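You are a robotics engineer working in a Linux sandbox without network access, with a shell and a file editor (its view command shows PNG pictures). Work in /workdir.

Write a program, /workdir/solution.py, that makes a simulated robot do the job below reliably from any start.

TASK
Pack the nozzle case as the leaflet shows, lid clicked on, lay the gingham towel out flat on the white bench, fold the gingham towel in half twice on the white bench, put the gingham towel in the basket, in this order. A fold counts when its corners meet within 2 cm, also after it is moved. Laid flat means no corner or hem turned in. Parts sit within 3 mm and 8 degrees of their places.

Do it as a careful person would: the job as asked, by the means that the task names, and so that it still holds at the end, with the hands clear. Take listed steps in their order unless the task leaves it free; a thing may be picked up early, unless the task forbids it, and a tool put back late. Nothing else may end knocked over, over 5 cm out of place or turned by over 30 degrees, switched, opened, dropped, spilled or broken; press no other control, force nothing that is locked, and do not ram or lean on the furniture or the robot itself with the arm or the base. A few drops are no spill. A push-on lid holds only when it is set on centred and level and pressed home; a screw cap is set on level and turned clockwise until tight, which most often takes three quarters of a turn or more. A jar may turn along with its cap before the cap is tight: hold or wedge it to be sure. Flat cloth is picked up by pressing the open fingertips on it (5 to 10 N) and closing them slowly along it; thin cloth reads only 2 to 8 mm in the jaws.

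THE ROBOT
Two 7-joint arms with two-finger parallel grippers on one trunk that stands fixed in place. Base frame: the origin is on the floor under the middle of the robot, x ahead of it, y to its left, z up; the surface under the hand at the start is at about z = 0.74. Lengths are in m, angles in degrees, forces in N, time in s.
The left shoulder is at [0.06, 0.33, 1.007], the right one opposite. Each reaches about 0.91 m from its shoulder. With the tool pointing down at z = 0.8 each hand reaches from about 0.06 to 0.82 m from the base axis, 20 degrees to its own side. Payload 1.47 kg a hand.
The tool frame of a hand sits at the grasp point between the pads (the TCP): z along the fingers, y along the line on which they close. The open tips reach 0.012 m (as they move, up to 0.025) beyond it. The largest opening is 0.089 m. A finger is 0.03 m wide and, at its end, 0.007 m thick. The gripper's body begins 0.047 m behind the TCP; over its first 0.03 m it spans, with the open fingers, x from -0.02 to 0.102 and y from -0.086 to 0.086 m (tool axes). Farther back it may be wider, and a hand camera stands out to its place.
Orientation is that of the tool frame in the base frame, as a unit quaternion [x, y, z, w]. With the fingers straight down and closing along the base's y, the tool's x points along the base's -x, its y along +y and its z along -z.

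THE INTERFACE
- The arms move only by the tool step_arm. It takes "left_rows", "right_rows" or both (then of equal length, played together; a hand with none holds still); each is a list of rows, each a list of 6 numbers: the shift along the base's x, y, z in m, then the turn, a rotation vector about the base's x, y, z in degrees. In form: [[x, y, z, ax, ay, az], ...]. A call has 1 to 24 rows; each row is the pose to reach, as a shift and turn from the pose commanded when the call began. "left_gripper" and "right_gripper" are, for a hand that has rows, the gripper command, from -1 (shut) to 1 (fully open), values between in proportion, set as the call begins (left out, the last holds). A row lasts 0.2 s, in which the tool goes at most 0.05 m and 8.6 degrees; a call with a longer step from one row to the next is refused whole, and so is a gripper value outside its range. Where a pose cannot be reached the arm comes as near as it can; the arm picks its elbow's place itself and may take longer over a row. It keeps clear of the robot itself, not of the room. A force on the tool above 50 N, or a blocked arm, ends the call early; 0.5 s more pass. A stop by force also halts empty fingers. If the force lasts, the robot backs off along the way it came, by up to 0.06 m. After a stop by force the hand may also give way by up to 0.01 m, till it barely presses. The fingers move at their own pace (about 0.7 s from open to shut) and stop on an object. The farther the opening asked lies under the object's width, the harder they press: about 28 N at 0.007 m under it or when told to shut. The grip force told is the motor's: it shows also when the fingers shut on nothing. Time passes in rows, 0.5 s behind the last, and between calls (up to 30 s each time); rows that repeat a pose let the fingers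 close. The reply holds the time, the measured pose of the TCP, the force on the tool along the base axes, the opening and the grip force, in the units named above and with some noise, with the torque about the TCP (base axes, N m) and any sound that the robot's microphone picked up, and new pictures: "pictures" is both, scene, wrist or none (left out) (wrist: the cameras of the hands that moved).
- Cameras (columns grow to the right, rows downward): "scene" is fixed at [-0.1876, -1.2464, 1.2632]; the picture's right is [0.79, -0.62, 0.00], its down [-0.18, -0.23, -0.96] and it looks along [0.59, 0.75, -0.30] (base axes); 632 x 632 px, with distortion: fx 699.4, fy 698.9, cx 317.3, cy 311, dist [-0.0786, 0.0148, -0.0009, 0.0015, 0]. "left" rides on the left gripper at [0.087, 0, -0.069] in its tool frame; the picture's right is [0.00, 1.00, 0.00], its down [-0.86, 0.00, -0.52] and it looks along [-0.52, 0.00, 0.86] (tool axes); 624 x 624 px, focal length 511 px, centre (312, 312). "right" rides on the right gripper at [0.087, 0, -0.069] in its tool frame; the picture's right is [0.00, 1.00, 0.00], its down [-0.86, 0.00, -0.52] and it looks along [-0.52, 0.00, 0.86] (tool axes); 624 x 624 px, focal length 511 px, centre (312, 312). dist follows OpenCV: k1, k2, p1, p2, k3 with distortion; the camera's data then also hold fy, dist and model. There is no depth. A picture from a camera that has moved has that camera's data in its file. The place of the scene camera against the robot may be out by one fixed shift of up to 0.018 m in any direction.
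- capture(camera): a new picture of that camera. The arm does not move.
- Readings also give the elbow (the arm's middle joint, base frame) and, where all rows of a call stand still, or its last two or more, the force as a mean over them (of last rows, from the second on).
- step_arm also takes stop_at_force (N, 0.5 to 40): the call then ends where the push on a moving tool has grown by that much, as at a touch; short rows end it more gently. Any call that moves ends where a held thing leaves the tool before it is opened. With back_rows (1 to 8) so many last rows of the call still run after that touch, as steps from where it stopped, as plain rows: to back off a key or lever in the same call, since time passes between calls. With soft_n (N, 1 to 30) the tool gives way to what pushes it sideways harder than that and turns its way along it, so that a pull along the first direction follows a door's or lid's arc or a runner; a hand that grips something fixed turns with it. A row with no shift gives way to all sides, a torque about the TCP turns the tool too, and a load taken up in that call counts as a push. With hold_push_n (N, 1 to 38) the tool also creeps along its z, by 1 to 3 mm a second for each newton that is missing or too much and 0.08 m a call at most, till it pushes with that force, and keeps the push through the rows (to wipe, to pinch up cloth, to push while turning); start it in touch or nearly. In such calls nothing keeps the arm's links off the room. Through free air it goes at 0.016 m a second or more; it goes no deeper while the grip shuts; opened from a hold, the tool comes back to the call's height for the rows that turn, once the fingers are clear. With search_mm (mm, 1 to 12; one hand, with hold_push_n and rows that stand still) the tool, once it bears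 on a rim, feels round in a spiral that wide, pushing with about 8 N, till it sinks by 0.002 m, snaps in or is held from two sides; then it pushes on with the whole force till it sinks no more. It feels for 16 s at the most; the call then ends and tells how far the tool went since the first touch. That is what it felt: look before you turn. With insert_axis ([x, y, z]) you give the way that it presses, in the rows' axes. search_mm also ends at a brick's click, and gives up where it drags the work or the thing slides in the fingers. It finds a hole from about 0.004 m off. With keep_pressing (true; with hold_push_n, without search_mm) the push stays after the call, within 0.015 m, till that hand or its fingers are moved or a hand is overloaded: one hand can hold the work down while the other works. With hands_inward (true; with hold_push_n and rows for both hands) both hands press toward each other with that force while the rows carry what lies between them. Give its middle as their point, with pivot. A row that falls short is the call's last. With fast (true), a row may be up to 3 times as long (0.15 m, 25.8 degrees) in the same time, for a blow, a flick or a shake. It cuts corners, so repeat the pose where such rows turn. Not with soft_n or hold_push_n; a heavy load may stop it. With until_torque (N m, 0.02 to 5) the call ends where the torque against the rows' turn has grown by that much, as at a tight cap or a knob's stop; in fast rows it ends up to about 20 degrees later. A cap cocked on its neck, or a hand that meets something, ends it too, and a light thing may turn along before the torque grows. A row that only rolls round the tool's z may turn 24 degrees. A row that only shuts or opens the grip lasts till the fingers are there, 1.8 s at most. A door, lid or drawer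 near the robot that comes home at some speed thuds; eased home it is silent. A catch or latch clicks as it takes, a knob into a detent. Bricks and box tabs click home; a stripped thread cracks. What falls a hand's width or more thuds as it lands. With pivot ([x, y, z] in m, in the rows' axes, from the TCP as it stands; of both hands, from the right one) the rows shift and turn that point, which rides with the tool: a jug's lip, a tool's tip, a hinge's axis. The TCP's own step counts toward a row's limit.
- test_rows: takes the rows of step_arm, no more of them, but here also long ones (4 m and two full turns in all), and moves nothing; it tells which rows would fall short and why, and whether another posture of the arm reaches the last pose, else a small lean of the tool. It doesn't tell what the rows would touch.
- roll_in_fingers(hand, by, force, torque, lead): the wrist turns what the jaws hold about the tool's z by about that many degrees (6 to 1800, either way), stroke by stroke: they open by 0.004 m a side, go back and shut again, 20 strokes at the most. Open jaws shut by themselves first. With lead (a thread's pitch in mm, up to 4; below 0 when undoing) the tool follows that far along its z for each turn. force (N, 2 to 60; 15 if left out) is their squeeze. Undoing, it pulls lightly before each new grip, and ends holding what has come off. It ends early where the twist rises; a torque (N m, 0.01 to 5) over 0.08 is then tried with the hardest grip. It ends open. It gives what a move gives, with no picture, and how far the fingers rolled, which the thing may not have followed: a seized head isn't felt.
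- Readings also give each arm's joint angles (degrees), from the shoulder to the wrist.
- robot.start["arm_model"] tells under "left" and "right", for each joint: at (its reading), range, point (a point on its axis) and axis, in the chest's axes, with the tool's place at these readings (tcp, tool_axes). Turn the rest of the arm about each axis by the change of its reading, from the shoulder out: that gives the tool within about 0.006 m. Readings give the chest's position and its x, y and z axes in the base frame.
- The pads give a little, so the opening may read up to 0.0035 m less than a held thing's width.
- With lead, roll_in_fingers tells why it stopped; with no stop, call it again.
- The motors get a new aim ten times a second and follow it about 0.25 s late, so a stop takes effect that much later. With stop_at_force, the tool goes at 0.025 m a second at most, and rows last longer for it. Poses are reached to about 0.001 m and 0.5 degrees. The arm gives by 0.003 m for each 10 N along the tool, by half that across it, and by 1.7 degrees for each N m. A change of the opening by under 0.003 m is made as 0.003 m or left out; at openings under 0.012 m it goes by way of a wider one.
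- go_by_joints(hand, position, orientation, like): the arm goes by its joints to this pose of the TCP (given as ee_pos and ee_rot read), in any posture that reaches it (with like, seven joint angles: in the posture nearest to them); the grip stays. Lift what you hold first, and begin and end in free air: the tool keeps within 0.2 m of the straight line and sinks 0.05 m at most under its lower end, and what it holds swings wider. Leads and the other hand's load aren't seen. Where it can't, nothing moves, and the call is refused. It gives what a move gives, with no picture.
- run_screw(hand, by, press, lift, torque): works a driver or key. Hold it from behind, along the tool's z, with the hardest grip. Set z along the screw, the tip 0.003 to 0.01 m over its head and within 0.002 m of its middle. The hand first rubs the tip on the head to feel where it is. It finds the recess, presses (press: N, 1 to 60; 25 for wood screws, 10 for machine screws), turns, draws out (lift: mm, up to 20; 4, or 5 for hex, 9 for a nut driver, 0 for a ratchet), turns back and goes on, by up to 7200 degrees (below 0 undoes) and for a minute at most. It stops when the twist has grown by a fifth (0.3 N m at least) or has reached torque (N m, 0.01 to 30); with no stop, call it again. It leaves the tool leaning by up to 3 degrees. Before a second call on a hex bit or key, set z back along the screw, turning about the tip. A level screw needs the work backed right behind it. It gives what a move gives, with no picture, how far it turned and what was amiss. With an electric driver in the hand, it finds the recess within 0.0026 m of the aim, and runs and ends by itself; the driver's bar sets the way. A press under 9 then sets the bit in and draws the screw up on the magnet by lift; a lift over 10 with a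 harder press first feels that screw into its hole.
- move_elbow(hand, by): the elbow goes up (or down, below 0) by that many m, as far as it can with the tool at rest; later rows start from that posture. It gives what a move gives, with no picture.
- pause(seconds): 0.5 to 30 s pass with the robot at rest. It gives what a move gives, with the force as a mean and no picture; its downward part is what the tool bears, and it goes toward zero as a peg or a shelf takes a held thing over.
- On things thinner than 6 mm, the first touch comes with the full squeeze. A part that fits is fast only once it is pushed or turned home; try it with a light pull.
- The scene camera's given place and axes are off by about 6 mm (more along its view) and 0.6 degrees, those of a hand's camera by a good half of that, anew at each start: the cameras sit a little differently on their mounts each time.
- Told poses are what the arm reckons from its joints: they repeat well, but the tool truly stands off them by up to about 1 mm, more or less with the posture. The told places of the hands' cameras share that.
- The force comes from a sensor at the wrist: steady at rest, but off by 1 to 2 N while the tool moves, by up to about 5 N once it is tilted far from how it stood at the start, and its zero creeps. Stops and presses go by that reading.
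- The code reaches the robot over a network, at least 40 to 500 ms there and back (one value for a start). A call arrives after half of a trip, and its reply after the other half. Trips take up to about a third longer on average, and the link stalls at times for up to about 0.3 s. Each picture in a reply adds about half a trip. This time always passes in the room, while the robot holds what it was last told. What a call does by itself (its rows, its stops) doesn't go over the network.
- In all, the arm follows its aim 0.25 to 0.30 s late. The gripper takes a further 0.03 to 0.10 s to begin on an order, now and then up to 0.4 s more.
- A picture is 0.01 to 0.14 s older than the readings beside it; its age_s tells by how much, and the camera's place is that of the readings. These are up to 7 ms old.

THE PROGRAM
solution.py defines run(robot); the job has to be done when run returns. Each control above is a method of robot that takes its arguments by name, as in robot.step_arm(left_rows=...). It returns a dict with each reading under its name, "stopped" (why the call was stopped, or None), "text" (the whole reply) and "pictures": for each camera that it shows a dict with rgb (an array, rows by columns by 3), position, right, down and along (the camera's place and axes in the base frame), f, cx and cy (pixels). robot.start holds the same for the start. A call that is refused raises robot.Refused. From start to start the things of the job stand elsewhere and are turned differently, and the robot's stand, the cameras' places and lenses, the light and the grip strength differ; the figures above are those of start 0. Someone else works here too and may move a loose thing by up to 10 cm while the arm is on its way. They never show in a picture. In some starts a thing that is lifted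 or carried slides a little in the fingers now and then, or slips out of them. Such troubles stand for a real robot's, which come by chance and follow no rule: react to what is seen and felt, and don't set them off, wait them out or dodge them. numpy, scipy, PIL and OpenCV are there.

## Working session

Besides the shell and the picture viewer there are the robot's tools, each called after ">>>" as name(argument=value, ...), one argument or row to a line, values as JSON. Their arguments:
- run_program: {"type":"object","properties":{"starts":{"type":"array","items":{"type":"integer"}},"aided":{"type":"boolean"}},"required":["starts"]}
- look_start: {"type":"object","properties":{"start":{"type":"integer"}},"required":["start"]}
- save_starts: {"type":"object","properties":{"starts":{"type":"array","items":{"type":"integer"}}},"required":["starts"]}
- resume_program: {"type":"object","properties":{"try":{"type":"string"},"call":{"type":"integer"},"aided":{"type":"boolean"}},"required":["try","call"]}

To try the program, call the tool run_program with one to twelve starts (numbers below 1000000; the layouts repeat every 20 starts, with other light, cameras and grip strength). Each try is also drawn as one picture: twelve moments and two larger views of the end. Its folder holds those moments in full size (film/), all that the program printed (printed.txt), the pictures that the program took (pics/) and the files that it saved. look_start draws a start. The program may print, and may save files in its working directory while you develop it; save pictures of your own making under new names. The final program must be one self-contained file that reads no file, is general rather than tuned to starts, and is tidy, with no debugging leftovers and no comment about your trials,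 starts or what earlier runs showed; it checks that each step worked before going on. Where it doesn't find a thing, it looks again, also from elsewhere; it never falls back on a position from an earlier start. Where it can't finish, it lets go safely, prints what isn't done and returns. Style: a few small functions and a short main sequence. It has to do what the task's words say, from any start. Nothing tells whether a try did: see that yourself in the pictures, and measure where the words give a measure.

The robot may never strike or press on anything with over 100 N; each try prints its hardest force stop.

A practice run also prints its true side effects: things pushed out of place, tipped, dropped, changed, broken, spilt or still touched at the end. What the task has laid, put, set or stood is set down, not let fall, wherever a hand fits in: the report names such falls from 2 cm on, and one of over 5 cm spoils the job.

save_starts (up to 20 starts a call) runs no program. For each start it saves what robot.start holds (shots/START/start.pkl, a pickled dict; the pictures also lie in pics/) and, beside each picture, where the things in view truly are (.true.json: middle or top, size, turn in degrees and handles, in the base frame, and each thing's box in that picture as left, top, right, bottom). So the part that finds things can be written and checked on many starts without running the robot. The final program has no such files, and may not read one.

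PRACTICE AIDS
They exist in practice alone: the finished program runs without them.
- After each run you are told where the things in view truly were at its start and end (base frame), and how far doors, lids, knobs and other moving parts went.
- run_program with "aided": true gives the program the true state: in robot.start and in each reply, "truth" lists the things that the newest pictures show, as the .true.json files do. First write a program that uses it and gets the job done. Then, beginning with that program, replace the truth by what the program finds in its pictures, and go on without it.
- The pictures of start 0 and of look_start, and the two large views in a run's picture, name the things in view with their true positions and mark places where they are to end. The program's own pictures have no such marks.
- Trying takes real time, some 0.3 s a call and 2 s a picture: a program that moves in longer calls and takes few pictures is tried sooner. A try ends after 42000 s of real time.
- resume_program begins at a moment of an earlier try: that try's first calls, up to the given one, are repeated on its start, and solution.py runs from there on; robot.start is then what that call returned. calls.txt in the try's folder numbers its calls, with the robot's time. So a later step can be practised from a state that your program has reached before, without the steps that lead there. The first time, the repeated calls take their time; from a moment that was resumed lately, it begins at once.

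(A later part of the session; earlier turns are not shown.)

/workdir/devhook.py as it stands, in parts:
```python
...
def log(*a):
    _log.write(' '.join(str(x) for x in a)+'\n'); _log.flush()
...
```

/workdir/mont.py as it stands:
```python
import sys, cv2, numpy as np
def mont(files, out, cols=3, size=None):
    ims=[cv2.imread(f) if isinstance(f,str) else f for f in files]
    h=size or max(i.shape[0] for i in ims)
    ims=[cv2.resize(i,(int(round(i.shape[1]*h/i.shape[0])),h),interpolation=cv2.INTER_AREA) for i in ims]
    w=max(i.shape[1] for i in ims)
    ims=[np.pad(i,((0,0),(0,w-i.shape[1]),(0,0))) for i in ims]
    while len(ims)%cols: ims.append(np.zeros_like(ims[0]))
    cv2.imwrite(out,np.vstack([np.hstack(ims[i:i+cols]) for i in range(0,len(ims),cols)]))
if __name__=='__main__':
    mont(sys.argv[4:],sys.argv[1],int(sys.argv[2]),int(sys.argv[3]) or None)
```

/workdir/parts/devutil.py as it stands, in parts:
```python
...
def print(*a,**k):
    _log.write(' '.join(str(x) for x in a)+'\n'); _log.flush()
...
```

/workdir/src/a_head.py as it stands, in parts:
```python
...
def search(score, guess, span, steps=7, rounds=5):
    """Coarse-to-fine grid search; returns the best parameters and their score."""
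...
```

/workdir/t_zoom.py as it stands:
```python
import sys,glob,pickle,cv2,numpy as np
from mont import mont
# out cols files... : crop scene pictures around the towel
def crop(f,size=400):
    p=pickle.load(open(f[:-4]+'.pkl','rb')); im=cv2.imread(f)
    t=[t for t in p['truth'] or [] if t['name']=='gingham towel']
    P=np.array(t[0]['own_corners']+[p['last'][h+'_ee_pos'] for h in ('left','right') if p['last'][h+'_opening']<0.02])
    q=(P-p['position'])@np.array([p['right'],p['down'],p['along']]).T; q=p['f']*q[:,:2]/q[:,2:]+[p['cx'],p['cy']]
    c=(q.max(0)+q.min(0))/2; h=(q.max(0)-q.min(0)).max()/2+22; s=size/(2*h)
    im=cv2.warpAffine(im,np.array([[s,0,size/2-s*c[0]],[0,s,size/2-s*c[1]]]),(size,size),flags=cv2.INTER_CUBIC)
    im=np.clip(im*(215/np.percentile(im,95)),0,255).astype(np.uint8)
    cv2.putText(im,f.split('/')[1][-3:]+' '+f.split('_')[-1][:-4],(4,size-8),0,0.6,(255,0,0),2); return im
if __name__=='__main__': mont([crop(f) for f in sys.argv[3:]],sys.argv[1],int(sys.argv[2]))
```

```bash
cd /workdir; grep -v "TRUE [a-su-z]" runs/019_start807/log.txt | sed -n '/STATE flat/,/STATE fold1/p' | cut -c1-230; python3 t_zoom.py v/a.png 3 runs/019_start807/*scene_pinched1.png runs/019_start807/*scene_hang1.png runs/019_start807/*scene_laid1.png; python3 mont.py v/b.png 2 560 $(ls runs/019_start807/*overview.png | tail -3 | head -2)
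```

```text
STATE flat [473, 308, 476, 315] [2, 4, 4, 2] 1.006
    156.9 r[0.5598, 0.0069, 0.9005]y179 F[-0.2, 0.0, -0.2] o51.9 e[0.23, -0.25, 1.24] l[0.3081, 0.2513, 0.899]y179 F[0.0, 0.0, 0.3] o51.9 e[-0.07, 0.4, 1.27] w0.052  
    158.6 r[0.5588, 0.1279, 0.849]y179 F[-0.2, 0.2, -0.4] o51.9 e[0.27, -0.17, 1.16] l[0.3081, 0.1311, 0.8499]y179 F[-0.4, -0.7, -0.3] o51.9 e[0.02, 0.35, 1.3] w0.052  
  > weave_shift (  [0.5598 0.128 ]) = [ 0.002 -0.001]
  > weave_shift (  [0.3083 0.1316]) = [-0.001 -0.002]
    162.8 r[0.5624, 0.127, 0.8167]y179 F[-0.2, -0.1, 0.0] o51.9 e[0.27, -0.17, 1.15] l[0.3073, 0.1302, 0.8165]y179 F[0.2, 0.0, -0.2] o51.9 e[0.05, 0.33, 1.3]   
    165.7 r[0.5621, 0.1273, 0.7695]y179 F[-0.1, -0.1, 0.1] o51.9 e[0.28, -0.17, 1.13] l[0.3077, 0.1295, 0.7698]y179 F[0.0, -0.3, 0.1] o51.9 e[0.09, 0.3, 1.3]  {'stop_at_force': 4} 
    167.3 r[0.5627, 0.1281, 0.7629]y179 F[-0.4, -0.5, 3.8] o51.9 e[0.28, -0.17, 1.13] l[0.3088, 0.1284, 0.764]y179 F[-1.5, 0.7, 9.6] o52.8 e[0.1, 0.3, 1.3]  {'hold_push_n': 8} 
    169.0 r[0.5635, 0.1296, 0.764]y179 F[-1.7, -0.6, 8.3] o40.0 e[0.28, -0.17, 1.12] l[0.3097, 0.1274, 0.7657]y179 F[1.2, 0.0, 8.4] o40.0 e[0.09, 0.3, 1.3] w0.040 {'hold_push_n': 8} 
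    170.5 r[0.5639, 0.1293, 0.7651]y179 F[0.5, 0.3, 7.7] o28.1 e[0.28, -0.17, 1.12] l[0.3094, 0.1277, 0.7667]y179 F[1.2, 0.1, 8.8] o28.4 e[0.09, 0.3, 1.3] w0.028 {'hold_push_n': 8} 
    172.0 r[0.5638, 0.1296, 0.7653]y179 F[-0.3, 0.1, 8.4] o16.5 e[0.28, -0.16, 1.12] l[0.3094, 0.1276, 0.767]y179 F[0.6, 0.0, 7.5] o14.5 e[0.09, 0.3, 1.3] w0.016 {'hold_push_n': 8} 
    174.4 r[0.5635, 0.1296, 0.765]y179 F[-0.3, 0.7, 7.5] o2.9 e[0.28, -0.17, 1.12] l[0.3092, 0.1281, 0.7664]y179 F[-2.2, 1.3, 17.5] o2.9 e[0.09, 0.3, 1.3] w0.000 {'hold_push_n': 8} 
SCENE 009_scene_pinched1
     TRUE towel [[0.271, 0.338, 0.741], [0.276, -0.086, 0.741], [0.592, -0.088, 0.741], [0.588, 0.339, 0.748]] top 0.764 open 0.9
    177.7 r[0.5582, 0.1247, 1.0061]y180 F[-0.4, 0.3, -0.2] o2.9 e[0.24, -0.19, 1.2] l[0.3055, 0.129, 1.0106]y180 F[0.1, -1.0, 0.3] o2.9 e[-0.03, 0.38, 1.28]   
    182.4 r[0.4685, -0.0762, 1.0133]y90 F[0.0, 0.2, -0.6] o2.9 e[0.11, -0.3, 1.3] l[0.468, 0.1786, 1.0135]y90 F[0.0, -0.1, -0.3] o2.9 e[0.08, 0.34, 1.3]   
    184.8 r[0.6441, -0.0759, 1.0094]y90 F[-0.3, 0.1, -0.1] o2.9 e[0.25, -0.25, 1.22] l[0.6429, 0.1784, 1.0095]y90 F[0.0, -0.3, 0.2] o2.9 e[0.22, 0.25, 1.24]   
SCENE 010_scene_hang1
     TRUE towel [[0.64, 0.219, 0.792], [0.653, 0.193, 0.76], [0.648, -0.119, 0.78], [0.684, -0.085, 0.781]] top 1.0 open 0.1
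    188.8 r[0.3287, -0.0757, 0.7719]y90 F[0.1, 0.4, 0.5] o2.9 e[0.12, -0.28, 1.3] l[0.3283, 0.1788, 0.7717]y90 F[0.7, -0.8, 0.9] o2.9 e[0.09, 0.32, 1.3]   
SCENE 011_scene_laid1
     TRUE towel [[0.521, 0.221, 0.741], [0.549, 0.194, 0.747], [0.532, -0.122, 0.745], [0.536, -0.094, 0.754]] top 0.763 open 0.49
    190.9 r[0.329, -0.0758, 0.7718]y90 F[-0.2, 0.0, 0.0] o27.5 e[0.12, -0.28, 1.3] l[0.3285, 0.179, 0.7717]y90 F[0.1, 0.0, 0.0] o27.5 e[0.09, 0.32, 1.3] w0.028  
    192.2 r[0.3285, -0.076, 0.8418]y90 F[-0.1, -0.6, -0.3] o27.5 e[0.07, -0.31, 1.3] l[0.3276, 0.1793, 0.8408]y90 F[-0.1, -0.3, 0.6] o27.5 e[0.03, 0.38, 1.3]   
    193.8 r[0.3292, -0.1758, 0.8902]y90 F[-0.2, -0.4, -0.2] o27.5 e[-0.01, -0.37, 1.29] l[0.3283, 0.2784, 0.8921]y90 F[0.8, -0.5, 0.5] o27.5 e[-0.04, 0.43, 1.27]   
    197.8 l[0.344, 0.1208, 1.1978]y180 F[-0.6, 0.4, 0.0] o88.4 e[-0.09, 0.35, 1.26] r[0.4005, -0.3384, 0.9204]y180 F[0.0, 0.3, 0.0] o88.7 e[-0.0, -0.41, 1.29] w0.089  
LOOK 012_left_overview t= 198.9 real=1516 mountq 0.91
     TRUE towel [[0.521, 0.221, 0.741], [0.549, 0.194, 0.747], [0.532, -0.122, 0.746], [0.536, -0.093, 0.754]] top 0.765 open 0.52
STATE fold1 [307, 217, 313, 237] [10, 11, 7, 19] 0.511
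```

View /workdir/v/a.png

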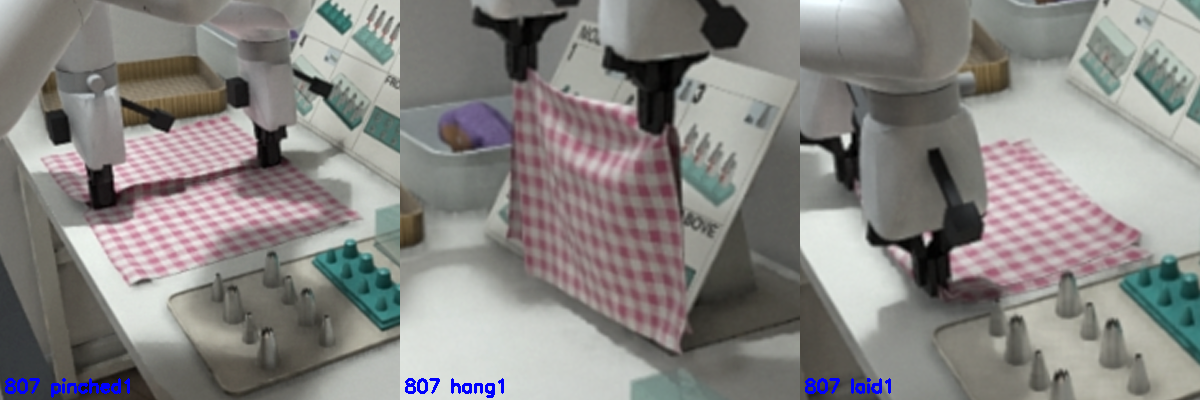

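View /workdir/v/b.png

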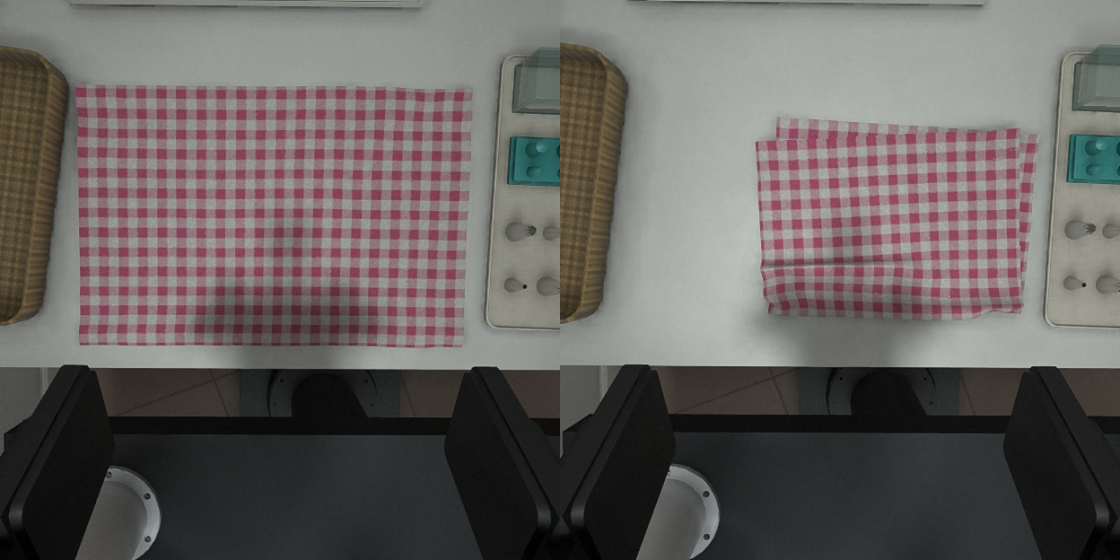

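```bash
cd /workdir; cat > t_f1.py <<'EOF'
import sys,re,ast,glob,numpy as np
for run in sys.argv[1:]:
  for d in sorted(glob.glob(f'runs/{run}_*')):
    L=open(d+'/log.txt').read().split('\n'); out=[]; C=None; w=None; on=False
    for i,l in enumerate(L):
        m=re.search(r'TRUE towel (\[\[.*\]\]) top (\S+)',l)
        if m: C,top=np.array(ast.literal_eval(m[1]))*1000,(float(m[2])-.74)*1000
        if l.startswith('STATE flat') or l.startswith('STATE wiped'): C0=C; w=None
        m=re.search(r' w(0\.0\d\d) +$',l)
        if m and w is None and float(m[1])<0.08: w=m[1]
        if 'w0.000' in l and 'hold_push' in l: last='/'.join(re.findall(r' o(\d\S+)',l))
        if l.startswith('SCENE') and l.endswith(('pinched1','hang1')):
            m=re.search(r'TRUE towel (\[\[.*\]\]) top (\S+)',L[i+1])
            if m:
                D,t=np.array(ast.literal_eval(m[1]))*1000,float(m[2])*1000
                if 'pinched' in l: out.append(f'w{w} s{last} top{t-740:.0f} in{473-np.linalg.norm(D[0]-D[1]):.0f},{473-np.linalg.norm(D[2]-D[3]):.0f}')
                else: out.append('hang'+str((t-D[:,2]).round().astype(int).tolist()))
        if l.startswith('STATE fold1'): out.append(str((C[0]-C[1])[:2].round())+str((C[3]-C[2])[:2].round())+l[11:33]); break
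        if l.startswith(('MISS','SETBACK')) and out: out.append(l[:30])
    if out: print(d[-3:],*out)
EOF
python3 t_f1.py 016 017 019; grep -n "def pinch" -A12 src_bak_016/e_towel.py src_bak_017/e_towel.py | cut -c1-170 | head -40; cat t_place.py | head -30
```

```text
612 w0.045 s2.4/2.9 top17 in34,33 hang[235, 239, 234, 236] [-17. -12.][ 0. -8.] [318, 236, 309, 233] 
614 w0.045 s2.8/2.5 top20 in35,40 hang[237, 235, 231, 235] [ -8. -10.][-12. -18.] [317, 226, 314, 234] 
618 w0.045 s3.2/2.9 top22 in39,52 hang[237, 231, 236, 238] [11. 10.][ 6. 11.] [309, 233, 311, 235] 
700 w0.040 s2.4/2.4 top19 in33,36 hang[239, 236, 235, 235] [-5.  5.][-6.  3.] [320, 235, 316, 227] 
702 w0.045 s2.9/2.3 top19 in34,35 hang[238, 238, 238, 234] [-8. -5.][-4. -6.] [319, 233, 311, 236] 
704 w0.045 s2.9/2.9 top20 in32,36 hang[239, 237, 237, 234] [-5. -6.][-18. -18.] [317, 231, 318, 235] 
705 w0.045 s2.9/2.9 top19 in33,35 hang[240, 237, 235, 234] [ -7. -12.][-2. -7.] [320, 228, 320, 234] 
707 w0.045 s2.7/2.4 top20 in36,35 hang[238, 234, 236, 234] [ 9. -2.][3. 1.] [314, 237, 318, 235] 
710 w0.040 s2.3/2.3 top19 in36,35 hang[238, 234, 236, 234] [ -6. -10.][-32. -35.] [317, 229, 319, 235] 
712 w0.040 s2.3/2.3 top18 in33,35 hang[240, 236, 237, 234] [-3. -8.][-4. -5.] [317, 232, 315, 234] 
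714 w0.045 s2.4/2.4 top20 in41,36 hang[239, 224, 233, 233] [ -1. -14.][-3. -8.] [319, 229, 316, 236] 
718 w0.040 s2.7/2.3 top19 in36,35 hang[240, 236, 236, 239] [12. -2.][5. 0.] [313, 240, 316, 238] 
800 w0.052 s2.4/2.0 top17 in49,50 hang[241, 240, 235, 231] [ -8. -10.][-18. -20.] [318, 228, 319, 235] 
802 w0.052 s2.3/2.3 top21 in54,37 hang[234, 234, 235, 234] [4. 7.][9. 7.] [310, 237, 318, 235] 
804 w0.052 s2.8/4.7 top17 in41,50 hang[238, 236, 233, 234] [8. 4.][7. 3.] [311, 238, 314, 236] 
805 w0.052 s2.3/2.3 top15 in44,46 hang[240, 238, 235, 235] [8. 2.][8. 2.] [314, 239, 317, 237] 
806 w0.052 s2.9/2.3 top24 in35,70 hang[248, 246, 233, 222] [-6. -7.][-23. -18.] [316, 228, 313, 236] 
807 w0.052 s2.9/2.9 top24 in49,46 hang[208, 240, 220, 219] [-28.  27.][ 4. 29.] [307, 217, 313, 237] 
810 w0.052 s10.0/2.4 top25 in37,44 hang[243, 239, 236, 228] [ 5. -3.][1. 1.] [305, 237, 317, 239] 
812 w0.052 s7.1/2.4 top18 in51,46 hang[240, 230, 236, 218] [14. -5.][-11.  -3.] [306, 227, 317, 239] 
814 w0.052 s4.3/2.3 top17 in41,48 hang[240, 228, 219, 219] [-16. -14.][-27. -23.] [311, 218, 320, 228] 
816 w0.052 s10.2/2.6 top18 in37,45 hang[242, 240, 235, 228] [ 6. -3.][-2. -4.] [308, 236, 318, 237] 
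src_bak_016/e_towel.py:72:def pinch(arms, grip, width, least):
src_bak_016/e_towel.py-73-    """Presses the open fingertips on the cloth and slowly draws it up between them."""
src_bak_016/e_towel.py-74-    touch_down(arms, grip)
src_bak_016/e_towel.py-75-    arms.hold(grip, rows=3, hold_push_n=6)
src_bak_016/e_towel.py-76-    for step in [*np.arange(width - 0.012, 0.0115, -0.012), 0]:
src_bak_016/e_towel.py-77-        arms.hold(grip, rows=1 if step else 2, hold_push_n=6, width=step)
src_bak_016/e_towel.py-78-    if min(arms.opening(hand) for hand in grip) < least:
src_bak_016/e_towel.py-79-        raise Setback("missed the towel")
src_bak_016/e_towel.py-80-
src_bak_016/e_towel.py-81-
src_bak_016/e_towel.py-82-def release(arms, grip):
src_bak_016/e_towel.py-83-    arms.hold(grip, width=0.025)
src_bak_016/e_towel.py-84-    reach(arms, grip, [0.07])
--
src_bak_017/e_towel.py:72:def pinch(arms, grip, width, least, push=6):
src_bak_017/e_towel.py-73-    """Presses the open fingertips on the cloth and slowly draws it up between them."""
src_bak_017/e_towel.py-74-    touch_down(arms, grip)
src_bak_017/e_towel.py-75-    arms.hold(grip, rows=3, hold_push_n=push)
src_bak_017/e_towel.py-76-    for step in [*np.arange(width - 0.012, 0.0115, -0.012), 0]:
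src_bak_017/e_towel.py-77-        arms.hold(grip, rows=1 if step else 2, hold_push_n=push, width=step)
src_bak_017/e_towel.py-78-    if min(arms.opening(hand) for hand in grip) < least:
src_bak_017/e_towel.py-79-        raise Setback("missed the towel")
src_bak_017/e_towel.py-80-
src_bak_017/e_towel.py-81-
src_bak_017/e_towel.py-82-def release(arms, grip):
src_bak_017/e_towel.py-83-    arms.hold(grip, width=0.028)
src_bak_017/e_towel.py-84-    reach(arms, grip, [0.07])
import re,sys,ast,glob,numpy as np
# pinch position relative to the true middle line, and how far each side was drawn in
for d in sorted(sum([glob.glob(f'runs/{r}_*') for r in sys.argv[1:]],[])):
    L=open(d+'/log.txt').read().split('\n'); C=None; out=[]
    for i,l in enumerate(L):
        m=re.search(r'TRUE towel (\[\[.*\]\])',l)
        if m: C=np.array(ast.literal_eval(m[1]))*1000
        if "'hold_push_n'" in l and ' w0' not in l: P={h:np.array(eval(p))[:2]*1000 for h,p in re.findall(r'([lr])(\[[^\]]*\])y',l)}; F=re.findall(r'F(\[[^\]]*\])',l); C0=C
        if "'hold_push_n'" in l and ' w0.000' in l: Q={h:np.array(eval(p))[:2]*1000 for h,p in re.findall(r'([lr])(\[[^\]]*\])y',l)}; o=re.findall(r' o(\d\S+)',l)
        if l.startswith('SCENE') and 'pinched1' in l:
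            C1=np.array(ast.literal_eval(re.search(r'(\[\[.*\]\])',L[i+1])[1]))*1000
            a,b=(C0[0]+C0[1])[:2]/2,(C0[2]+C0[3])[:2]/2; u=(b-a)/np.linalg.norm(b-a); n=np.array([-u[1],u[0]])
            out.append(' '.join(f'{h} along{(P[h]-a)@u:.0f} off{(P[h]-a)@n:+.1f}>{(Q[h]-a)@n:+.1f} o{x}' for h,x in zip(P,o))+' drawn'+str(((C1-C0)[:,:2]@n).round().astype(int).tolist()))
    if out: print(d[5:8],d[-3:],*out)
```

```bash
cd /workdir; for d in runs/016_* runs/017_*; do echo -n "${d: -3} "; grep -E "^VAR|^MISS|^SETBACK|^STATE (flat|fold|again)|w0.000.*hold_push" $d/log.txt | sed -n '1p;/STATE flat/,$p' | sed -E 's/^ +[0-9.]+ .* o([0-9.]+) .* o([0-9.]+) .*/s\1\/\2/; s/^ +[0-9.]+ .* o([0-9.]+) .*/s\1/; s/^STATE (\S+).*/\1/' | cut -c1-70 | tr '\n' ' '; echo; done; python3 t_place.py 017; grep -n "width\|V\[" src_bak_017/e_towel.py | sed -n '12,40p' | cut -c1-160
```

```text
600 s1.6/2.4 
602 s1.6/2.7 
604 s1.6/2.3 
605 s1.6/4.0 
606 s1.6/2.9 
607 s1.7/2.3 
610 s1.7/3.2 
612 s1.9/2.4 
613 s1.6/2.7 
614 s1.7/2.8 
617 s1.5/2.4 
618 s1.4/1.4 
700 VAR {'width': (0.04, 0.05), 'push': (6, 10), 'drag': 0.09, 'carry': (0 
702 VAR {'width': (0.045, 0.045), 'push': (6, 10), 'drag': 0.09, 'carry':  
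704 VAR {'width': (0.045, 0.065), 'push': (6, 6), 'drag': 0.09, 'carry': ( 
705 VAR {'width': (0.045, 0.065), 'push': (6, 10), 'drag': 0.05, 'carry':  
706 VAR {'width': (0.045, 0.045), 'push': (6, 6), 'drag': 0.05, 'carry': ( 
707 VAR {'width': (0.045, 0.065), 'push': (6, 6), 'drag': 0.09, 'carry': ( 
710 VAR {'width': (0.04, 0.05), 'push': (6, 6), 'drag': 0.05, 'carry': (0. 
712 VAR {'width': (0.04, 0.05), 'push': (6, 10), 'drag': 0.09, 'carry': (0 
713 VAR {'width': (0.045, 0.045), 'push': (6, 10), 'drag': 0.09, 'carry':  
714 VAR {'width': (0.045, 0.065), 'push': (6, 10), 'drag': 0.05, 'carry':  
716 VAR {'width': (0.045, 0.045), 'push': (6, 6), 'drag': 0.05, 'carry': ( 
718 VAR {'width': (0.04, 0.05), 'push': (6, 6), 'drag': 0.05, 'carry': (0. 
017 700 l along28 off+2.5>+2.0 o2.4 r along282 off-2.8>-3.5 o2.4 drawn[16, -16, -20, 14]
017 702 l along281 off+3.8>+4.0 o2.9 r along32 off+2.4>+3.2 o2.3 drawn[-12, 19, 17, -17]
017 704 l along287 off+1.4>+1.4 o2.9 r along32 off+0.5>+0.5 o2.9 drawn[-16, 18, 16, -18]
017 705 l along284 off+3.5>+3.2 o2.9 r along33 off+0.3>+0.9 o2.9 drawn[-16, 18, 18, -16]
017 707 r along285 off+3.0>+3.2 o2.7 l along32 off-2.5>-2.8 o2.4 drawn[-19, 15, 19, -14]
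017 710 l along286 off+3.9>+2.4 o2.3 r along32 off+5.0>+5.3 o2.3 drawn[0, 19, 16, -20]
017 712 l along285 off+1.2>+0.8 o2.3 r along32 off+2.2>+1.8 o2.3 drawn[-15, 20, 16, -18]
017 714 l along282 off+2.3>+2.3 o2.4 r along32 off-2.2>-2.2 o2.4 drawn[-17, 19, 19, -17]
017 718 r along284 off+2.5>+2.1 o2.7 l along32 off-1.8>-1.4 o2.3 drawn[-18, 18, 19, -16]
185:    reach(arms, {hand: p + [0, 0.12 * OUTER[hand], 0, 0, 0, 0] for hand, p in grip.items()}, [0.13], width=width)
186:    hover(arms, grip, width, lambda hand, close: weave_shift(close, view, grip[hand][:2]))
187:    pinch(arms, grip, width, 0.001, V['push'][layers - 1])
188:    length, here = TOWEL[layers - 1] / 2 - width / 2 + 0.002, middle_of(grip)
193:    grip = lay(arms, grip, length, end, -AHEAD, drag=(0.05, V['drag'])[layers - 1], height=0.004 + 0.003 * layers)
201:    turn, (width, inset, share, push) = heading(far - near), V['carry']
204:    hover(arms, grip, width, lambda hand, close: weave_shift(close, view, grip[hand][:2]))
205:    pinch(arms, grip, width, 0.001, push)
```

```bash
cd /workdir; for d in runs/016_* runs/017_*; do echo -n "${d: -3} "; grep -E "^MISS|^SETBACK|^STATE|w0.000.*hold_push" $d/log.txt | awk '/STATE wiped/{p=1} p' | sed -E 's/^ +[0-9.]+ .* o([0-9.]+) .* o([0-9.]+) .*/s\1\/\2/; s/^ +[0-9.]+ .* o([0-9.]+) .*/s\1/; s/^STATE (\S+).*/\1/' | cut -c1-40 | tr '\n' ' '; echo; done; for s in 706 716; do grep -v "TRUE [a-su-z]" runs/017_start$s/log.txt | tail -13 | cut -c1-200; done
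```

```text
600 wiped s2.4/3.2 SETBACK not flat 
602 wiped s2.4/9.2 SETBACK not flat 
604 wiped MISS something is in the way spreadmiss MISS something is in the way spreadmiss MISS something is in the way spreadmiss MISS something is in the way SETBACK not flat 
605 wiped MISS something is in the way spreadmiss MISS something is in the way spreadmiss MISS something is in the way spreadmiss MISS something is in the way SETBACK not flat 
606 
607 
610 
612 wiped s2.4/2.9 fold1 s2.9/4.3 SETBACK missed the towel 
613 wiped s2.7/0.0 MISS missed the towel spreadmiss s2.7/0.0 MISS missed the towel spreadmiss s2.4/5.7 spreadf1 s10.5/6.5 SETBACK not flat 
614 wiped s2.8/2.5 fold1 s4.5/4.5 fold2 s10.9 basket 
617 wiped MISS something is in the way spreadmiss MISS something is in the way spreadmiss MISS something is in the way spreadmiss MISS something is in the way SETBACK not flat 
618 wiped s3.2/2.9 fold1 s3.6/4.3 fold2 s4.3 basket 
700 wiped s2.4/2.4 fold1 s4.3/4.8 fold2 s6.0 basket 
702 wiped s2.9/2.3 fold1 s3.9/4.4 fold2 s3.9 basket 
704 wiped s2.9/2.9 fold1 s12.0/8.4 fold2 s9.1 basket 
705 wiped s2.9/2.9 fold1 SETBACK stopped in row 9 (left hand): th 
706 wiped s2.4/3.6 spreadn-1 wiped s0.0/2.8 SETBACK missed the towel 
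707 wiped s2.7/2.4 fold1 s6.8/4.0 fold2 s10.4 basket 
710 wiped s2.3/2.3 fold1 s4.4/4.0 fold2 s11.1 basket 
712 wiped s2.3/2.3 fold1 s4.8/4.8 SETBACK stopped in row 3 (left hand): th 
713 
714 wiped s2.4/2.4 fold1 s11.5/6.7 fold2 s4.0 basket 
716 wiped s0.0/2.8 SETBACK missed the towel 
718 wiped s2.7/2.3 fold1 s6.1/5.3 fold2 s4.8 basket 
    191.0 r[0.5984, 0.0649, 0.8997]y176 F[0.5, 0.2, 0.5] o45.2 e[0.27, -0.2, 1.18] l[0.3519, 0.3247, 0.8989]y176 F[0.2, -0.2, 0.6] o44.8 e[-0.05, 0.34, 1.28] w0.045  
    193.2 r[0.5933, 0.1811, 0.849]y176 F[0.0, 0.4, -0.2] o44.8 e[0.27, -0.16, 1.14] l[0.3525, 0.2037, 0.8502]y175 F[0.2, -0.4, 0.4] o44.8 e[0.01, 0.33, 1.3] w0.045  
  > weave_shift (  [0.5976 0.1851]) = [-0.004 -0.001]
  > weave_shift (  [0.3523 0.2041]) = [-0.001 -0.001]
    196.2 r[0.5897, 0.1814, 0.8142]y175 F[-0.6, 0.6, -1.3] o44.8 e[0.27, -0.15, 1.12] l[0.3512, 0.2033, 0.8164]y176 F[-0.2, -0.6, 0.9] o44.8 e[0.04, 0.32, 1.3]   
    199.0 r[0.5916, 0.1809, 0.7711]y176 F[0.1, 0.6, 0.1] o44.8 e[0.28, -0.15, 1.1] l[0.3514, 0.2026, 0.7694]y176 F[-0.4, -0.4, 0.9] o44.8 e[0.09, 0.31, 1.3]  {'stop_at_force': 4} 
    200.3 r[0.5931, 0.1825, 0.7672]y176 F[-0.5, 0.0, 5.3] o45.2 e[0.28, -0.15, 1.09] l[0.3517, 0.2022, 0.7651]y176 F[-0.8, -0.2, 5.3] o45.2 e[0.1, 0.31, 1.3]  {'hold_push_n': 6} 
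    201.4 r[0.5935, 0.182, 0.7676]y176 F[0.0, -0.8, 6.0] o33.6 e[0.28, -0.15, 1.09] l[0.3523, 0.2023, 0.7663]y176 F[0.3, -0.4, 4.2] o30.8 e[0.1, 0.31, 1.3] w0.033 {'hold_push_n': 6} 
    202.6 r[0.5937, 0.182, 0.7672]y176 F[0.1, -0.7, 5.3] o20.8 e[0.28, -0.15, 1.09] l[0.3529, 0.203, 0.7666]y176 F[-0.4, 0.7, 7.3] o21.2 e[0.1, 0.31, 1.3] w0.021 {'hold_push_n': 6} 
    208.5 r[0.5936, 0.1823, 0.7651]y176 F[-0.7, -0.3, 5.8] o0.0 e[0.28, -0.15, 1.09] l[0.3527, 0.2023, 0.7661]y176 F[-0.7, -0.8, 5.8] o2.8 e[0.1, 0.31, 1.3] w0.000 {'hold_push_n': 6} 
SETBACK missed the towel
SCENE 010_scene_setback
     TRUE towel [[0.32, 0.424, 0.741], [0.309, -0.009, 0.741], [0.622, -0.033, 0.741], [0.627, 0.419, 0.748]] top 0.756 open 0.93
    131.6 l[0.6715, 0.0799, 0.9004]y178 F[0.2, 0.5, -0.3] o45.2 e[0.25, 0.16, 1.16] r[0.4172, -0.1498, 0.8995]y178 F[-0.1, -0.1, 0.1] o45.2 e[0.01, -0.16, 1.24] w0.045  
    134.0 l[0.6703, -0.0369, 0.849]y178 F[0.3, 0.2, -0.1] o45.2 e[0.27, 0.15, 1.12] r[0.4184, -0.0278, 0.8508]y178 F[-0.2, 0.0, 0.2] o45.2 e[0.02, -0.12, 1.22] w0.045  
  > weave_shift (  [ 0.6714 -0.039 ]) = [ 0.    -0.001]
  > weave_shift (  [ 0.4177 -0.0292]) = [0.001 0.002]
    137.4 l[0.6697, -0.0389, 0.8174]y178 F[0.1, 0.4, -0.3] o45.2 e[0.27, 0.15, 1.11] r[0.4186, -0.028, 0.816]y178 F[-0.2, 0.1, 0.2] o45.2 e[0.03, -0.11, 1.21]   
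    140.1 l[0.67, -0.0399, 0.7696]y178 F[-0.2, 0.5, -0.2] o45.2 e[0.28, 0.14, 1.09] r[0.4186, -0.0268, 0.77]y178 F[-0.1, 0.1, 0.2] o45.2 e[0.05, -0.1, 1.19]  {'stop_at_force': 4} 
    141.4 l[0.672, -0.0407, 0.7661]y178 F[-1.5, 1.1, 6.5] o45.6 e[0.28, 0.14, 1.08] r[0.4195, -0.0265, 0.765]y178 F[-1.0, -0.5, 5.0] o45.2 e[0.05, -0.1, 1.19]  {'hold_push_n': 6} 
    142.6 l[0.6729, -0.0407, 0.7675]y178 F[0.0, 1.2, 7.0] o32.8 e[0.28, 0.14, 1.09] r[0.4201, -0.0261, 0.7664]y178 F[0.4, 0.3, 6.0] o31.2 e[0.05, -0.1, 1.19] w0.033 {'hold_push_n': 6} 
    143.8 l[0.6726, -0.0401, 0.7678]y178 F[0.6, 1.9, 6.5] o21.1 e[0.28, 0.14, 1.09] r[0.4204, -0.0262, 0.7668]y178 F[0.0, 0.1, 5.7] o18.8 e[0.05, -0.1, 1.19] w0.021 {'hold_push_n': 6} 
    149.7 l[0.6724, -0.0408, 0.7666]y178 F[0.3, 0.8, 6.3] o0.0 e[0.28, 0.14, 1.09] r[0.4204, -0.0264, 0.7662]y178 F[-0.3, -0.4, 6.0] o2.8 e[0.05, -0.09, 1.19] w0.000 {'hold_push_n': 6} 
SETBACK missed the towel
SCENE 007_scene_setback
     TRUE towel [[0.403, 0.195, 0.741], [0.363, -0.237, 0.745], [0.674, -0.284, 0.741], [0.716, 0.166, 0.753]] top 0.757 open 0.93
```

```bash
cd /workdir; cat > t_f2.py <<'EOF'
import sys,re,ast,glob,numpy as np
for run in sys.argv[1:]:
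  for d in sorted(glob.glob(f'runs/{run}_*')):
    L=open(d+'/log.txt').read().split('\n'); out=[]; C=None; w=None; on=False
    for i,l in enumerate(L):
        m=re.search(r'TRUE towel (\[\[.*\]\]) top (\S+)',l)
        if m: C,top=np.array(ast.literal_eval(m[1]))*1000,(float(m[2])-.74)*1000
        if l.startswith('STATE fold1'): on=True; w=None; C0=C; out.append('f1'+str((C[0]-C[1])[:2].round().astype(int).tolist())+str((C[3]-C[2])[:2].round().astype(int).tolist()))
        if not on: continue
        m=re.search(r' w(0\.0\d\d) +$',l)
        if m and w is None and float(m[1])<0.08: w=m[1]
        if 'w0.000' in l and 'hold_push' in l: last='/'.join(re.findall(r' o(\d\S+)',l))+' p'+(re.findall(r"n': (\d+)",l) or ['?'])[0]
        if l.startswith('SCENE') and l.endswith(('pinched2','hang2')):
            m=re.search(r'TRUE towel (\[\[.*\]\]) top (\S+)',L[i+1])
            if m:
                D,t=np.array(ast.literal_eval(m[1]))*1000,float(m[2])*1000
                if 'pinched' in l: out.append(f'w{w} s{last} top{t-740:.0f} in'+str((D-C0)[:,1].round().astype(int).tolist()))
                else: out.append('hang'+str((t-D[:,2]).round().astype(int).tolist()))
        if l.startswith('STATE fold2'): break
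    if len(out)>1: print(d[-3:],*out)
EOF
python3 t_f2.py 016 017 019
```

```text
614 f1[-8, -10][-12, -18] w0.045 s4.5/4.5 p6 top23 in[16, 17, -21, -18] hang[160, 154, 151, 153]
618 f1[11, 10][6, 11] w0.045 s3.6/4.3 p6 top24 in[-17, 0, 19, 18] hang[159, 172, 180, 156]
700 f1[-5, 5][-6, 3] w0.050 s4.3/4.8 p10 top21 in[-21, -22, 20, 18] hang[162, 153, 155, 159]
702 f1[-8, -5][-4, -6] w0.045 s3.9/4.4 p10 top21 in[16, 20, -21, -15] hang[177, 156, 154, 180]
704 f1[-5, -6][-18, -18] w0.065 s12.0/8.4 p6 top24 in[20, 25, -24, -23] hang[168, 145, 149, 170]
707 f1[9, -2][3, 1] w0.065 s6.8/4.0 p6 top31 in[-33, -23, 26, 26] hang[152, 182, 162, 152]
710 f1[-6, -10][-32, -35] w0.050 s4.4/4.0 p6 top22 in[25, 38, -16, -16] hang[156, 143, 158, 151]
712 f1[-3, -8][-4, -5] w0.050 s4.8/4.8 p10 top20 in[21, 21, -18, -17] hang[161, 157, 153, 160]
714 f1[-1, -14][-3, -8] w0.065 s11.5/6.7 p10 top23 in[25, 27, -24, -19] hang[167, 138, 156, 170]
718 f1[12, -2][5, 0] w0.050 s6.1/5.3 p6 top19 in[-15, -15, 19, 19] hang[154, 158, 164, 156]
800 f1[-8, -10][-18, -20] w0.052 s6.8/5.3 p8 top23 in[20, 20, -21, -21] hang[152, 139, 156, 145]
802 f1[4, 7][9, 7] w0.052 s5.5/5.5 p8 top23 in[-23, -23, 20, 25] hang[156, 158, 160, 140]
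804 f1[8, 4][7, 3] w0.052 s3.1/4.7 p8 top22 in[-22, -20, 17, 18] hang[153, 159, 160, 144]
805 f1[8, 2][8, 2] w0.052 s3.1/4.7 p8 top21 in[-21, -20, 18, 18] hang[150, 159, 158, 150]
806 f1[-6, -7][-23, -18] w0.052 s7.9/5.2 p8 top21 in[19, 21, -23, -21] hang[154, 142, 157, 149]
807 f1[-28, 27][4, 29] w0.052 s5.5/4.1 p8 top28 in[-21, -24, 13, 18] hang[167, 144, 171, 127]
810 f1[5, -3][1, 1] w0.052 s7.2/6.8 p8 top20 in[-18, -19, 14, 15] hang[156, 161, 161, 149]
812 f1[14, -5][-11, -3] w0.052 s7.1/7.5 p8 top22 in[-19, -19, 16, 17] hang[148, 156, 158, 149]
814 f1[-16, -14][-27, -23] w0.052 s4.0/4.3 p8 top24 in[21, 27, -25, -21] hang[160, 140, 157, 153]
816 f1[6, -3][-2, -4] w0.052 s7.7/5.1 p8 top21 in[-24, -23, 14, 15] hang[150, 158, 156, 150]
```

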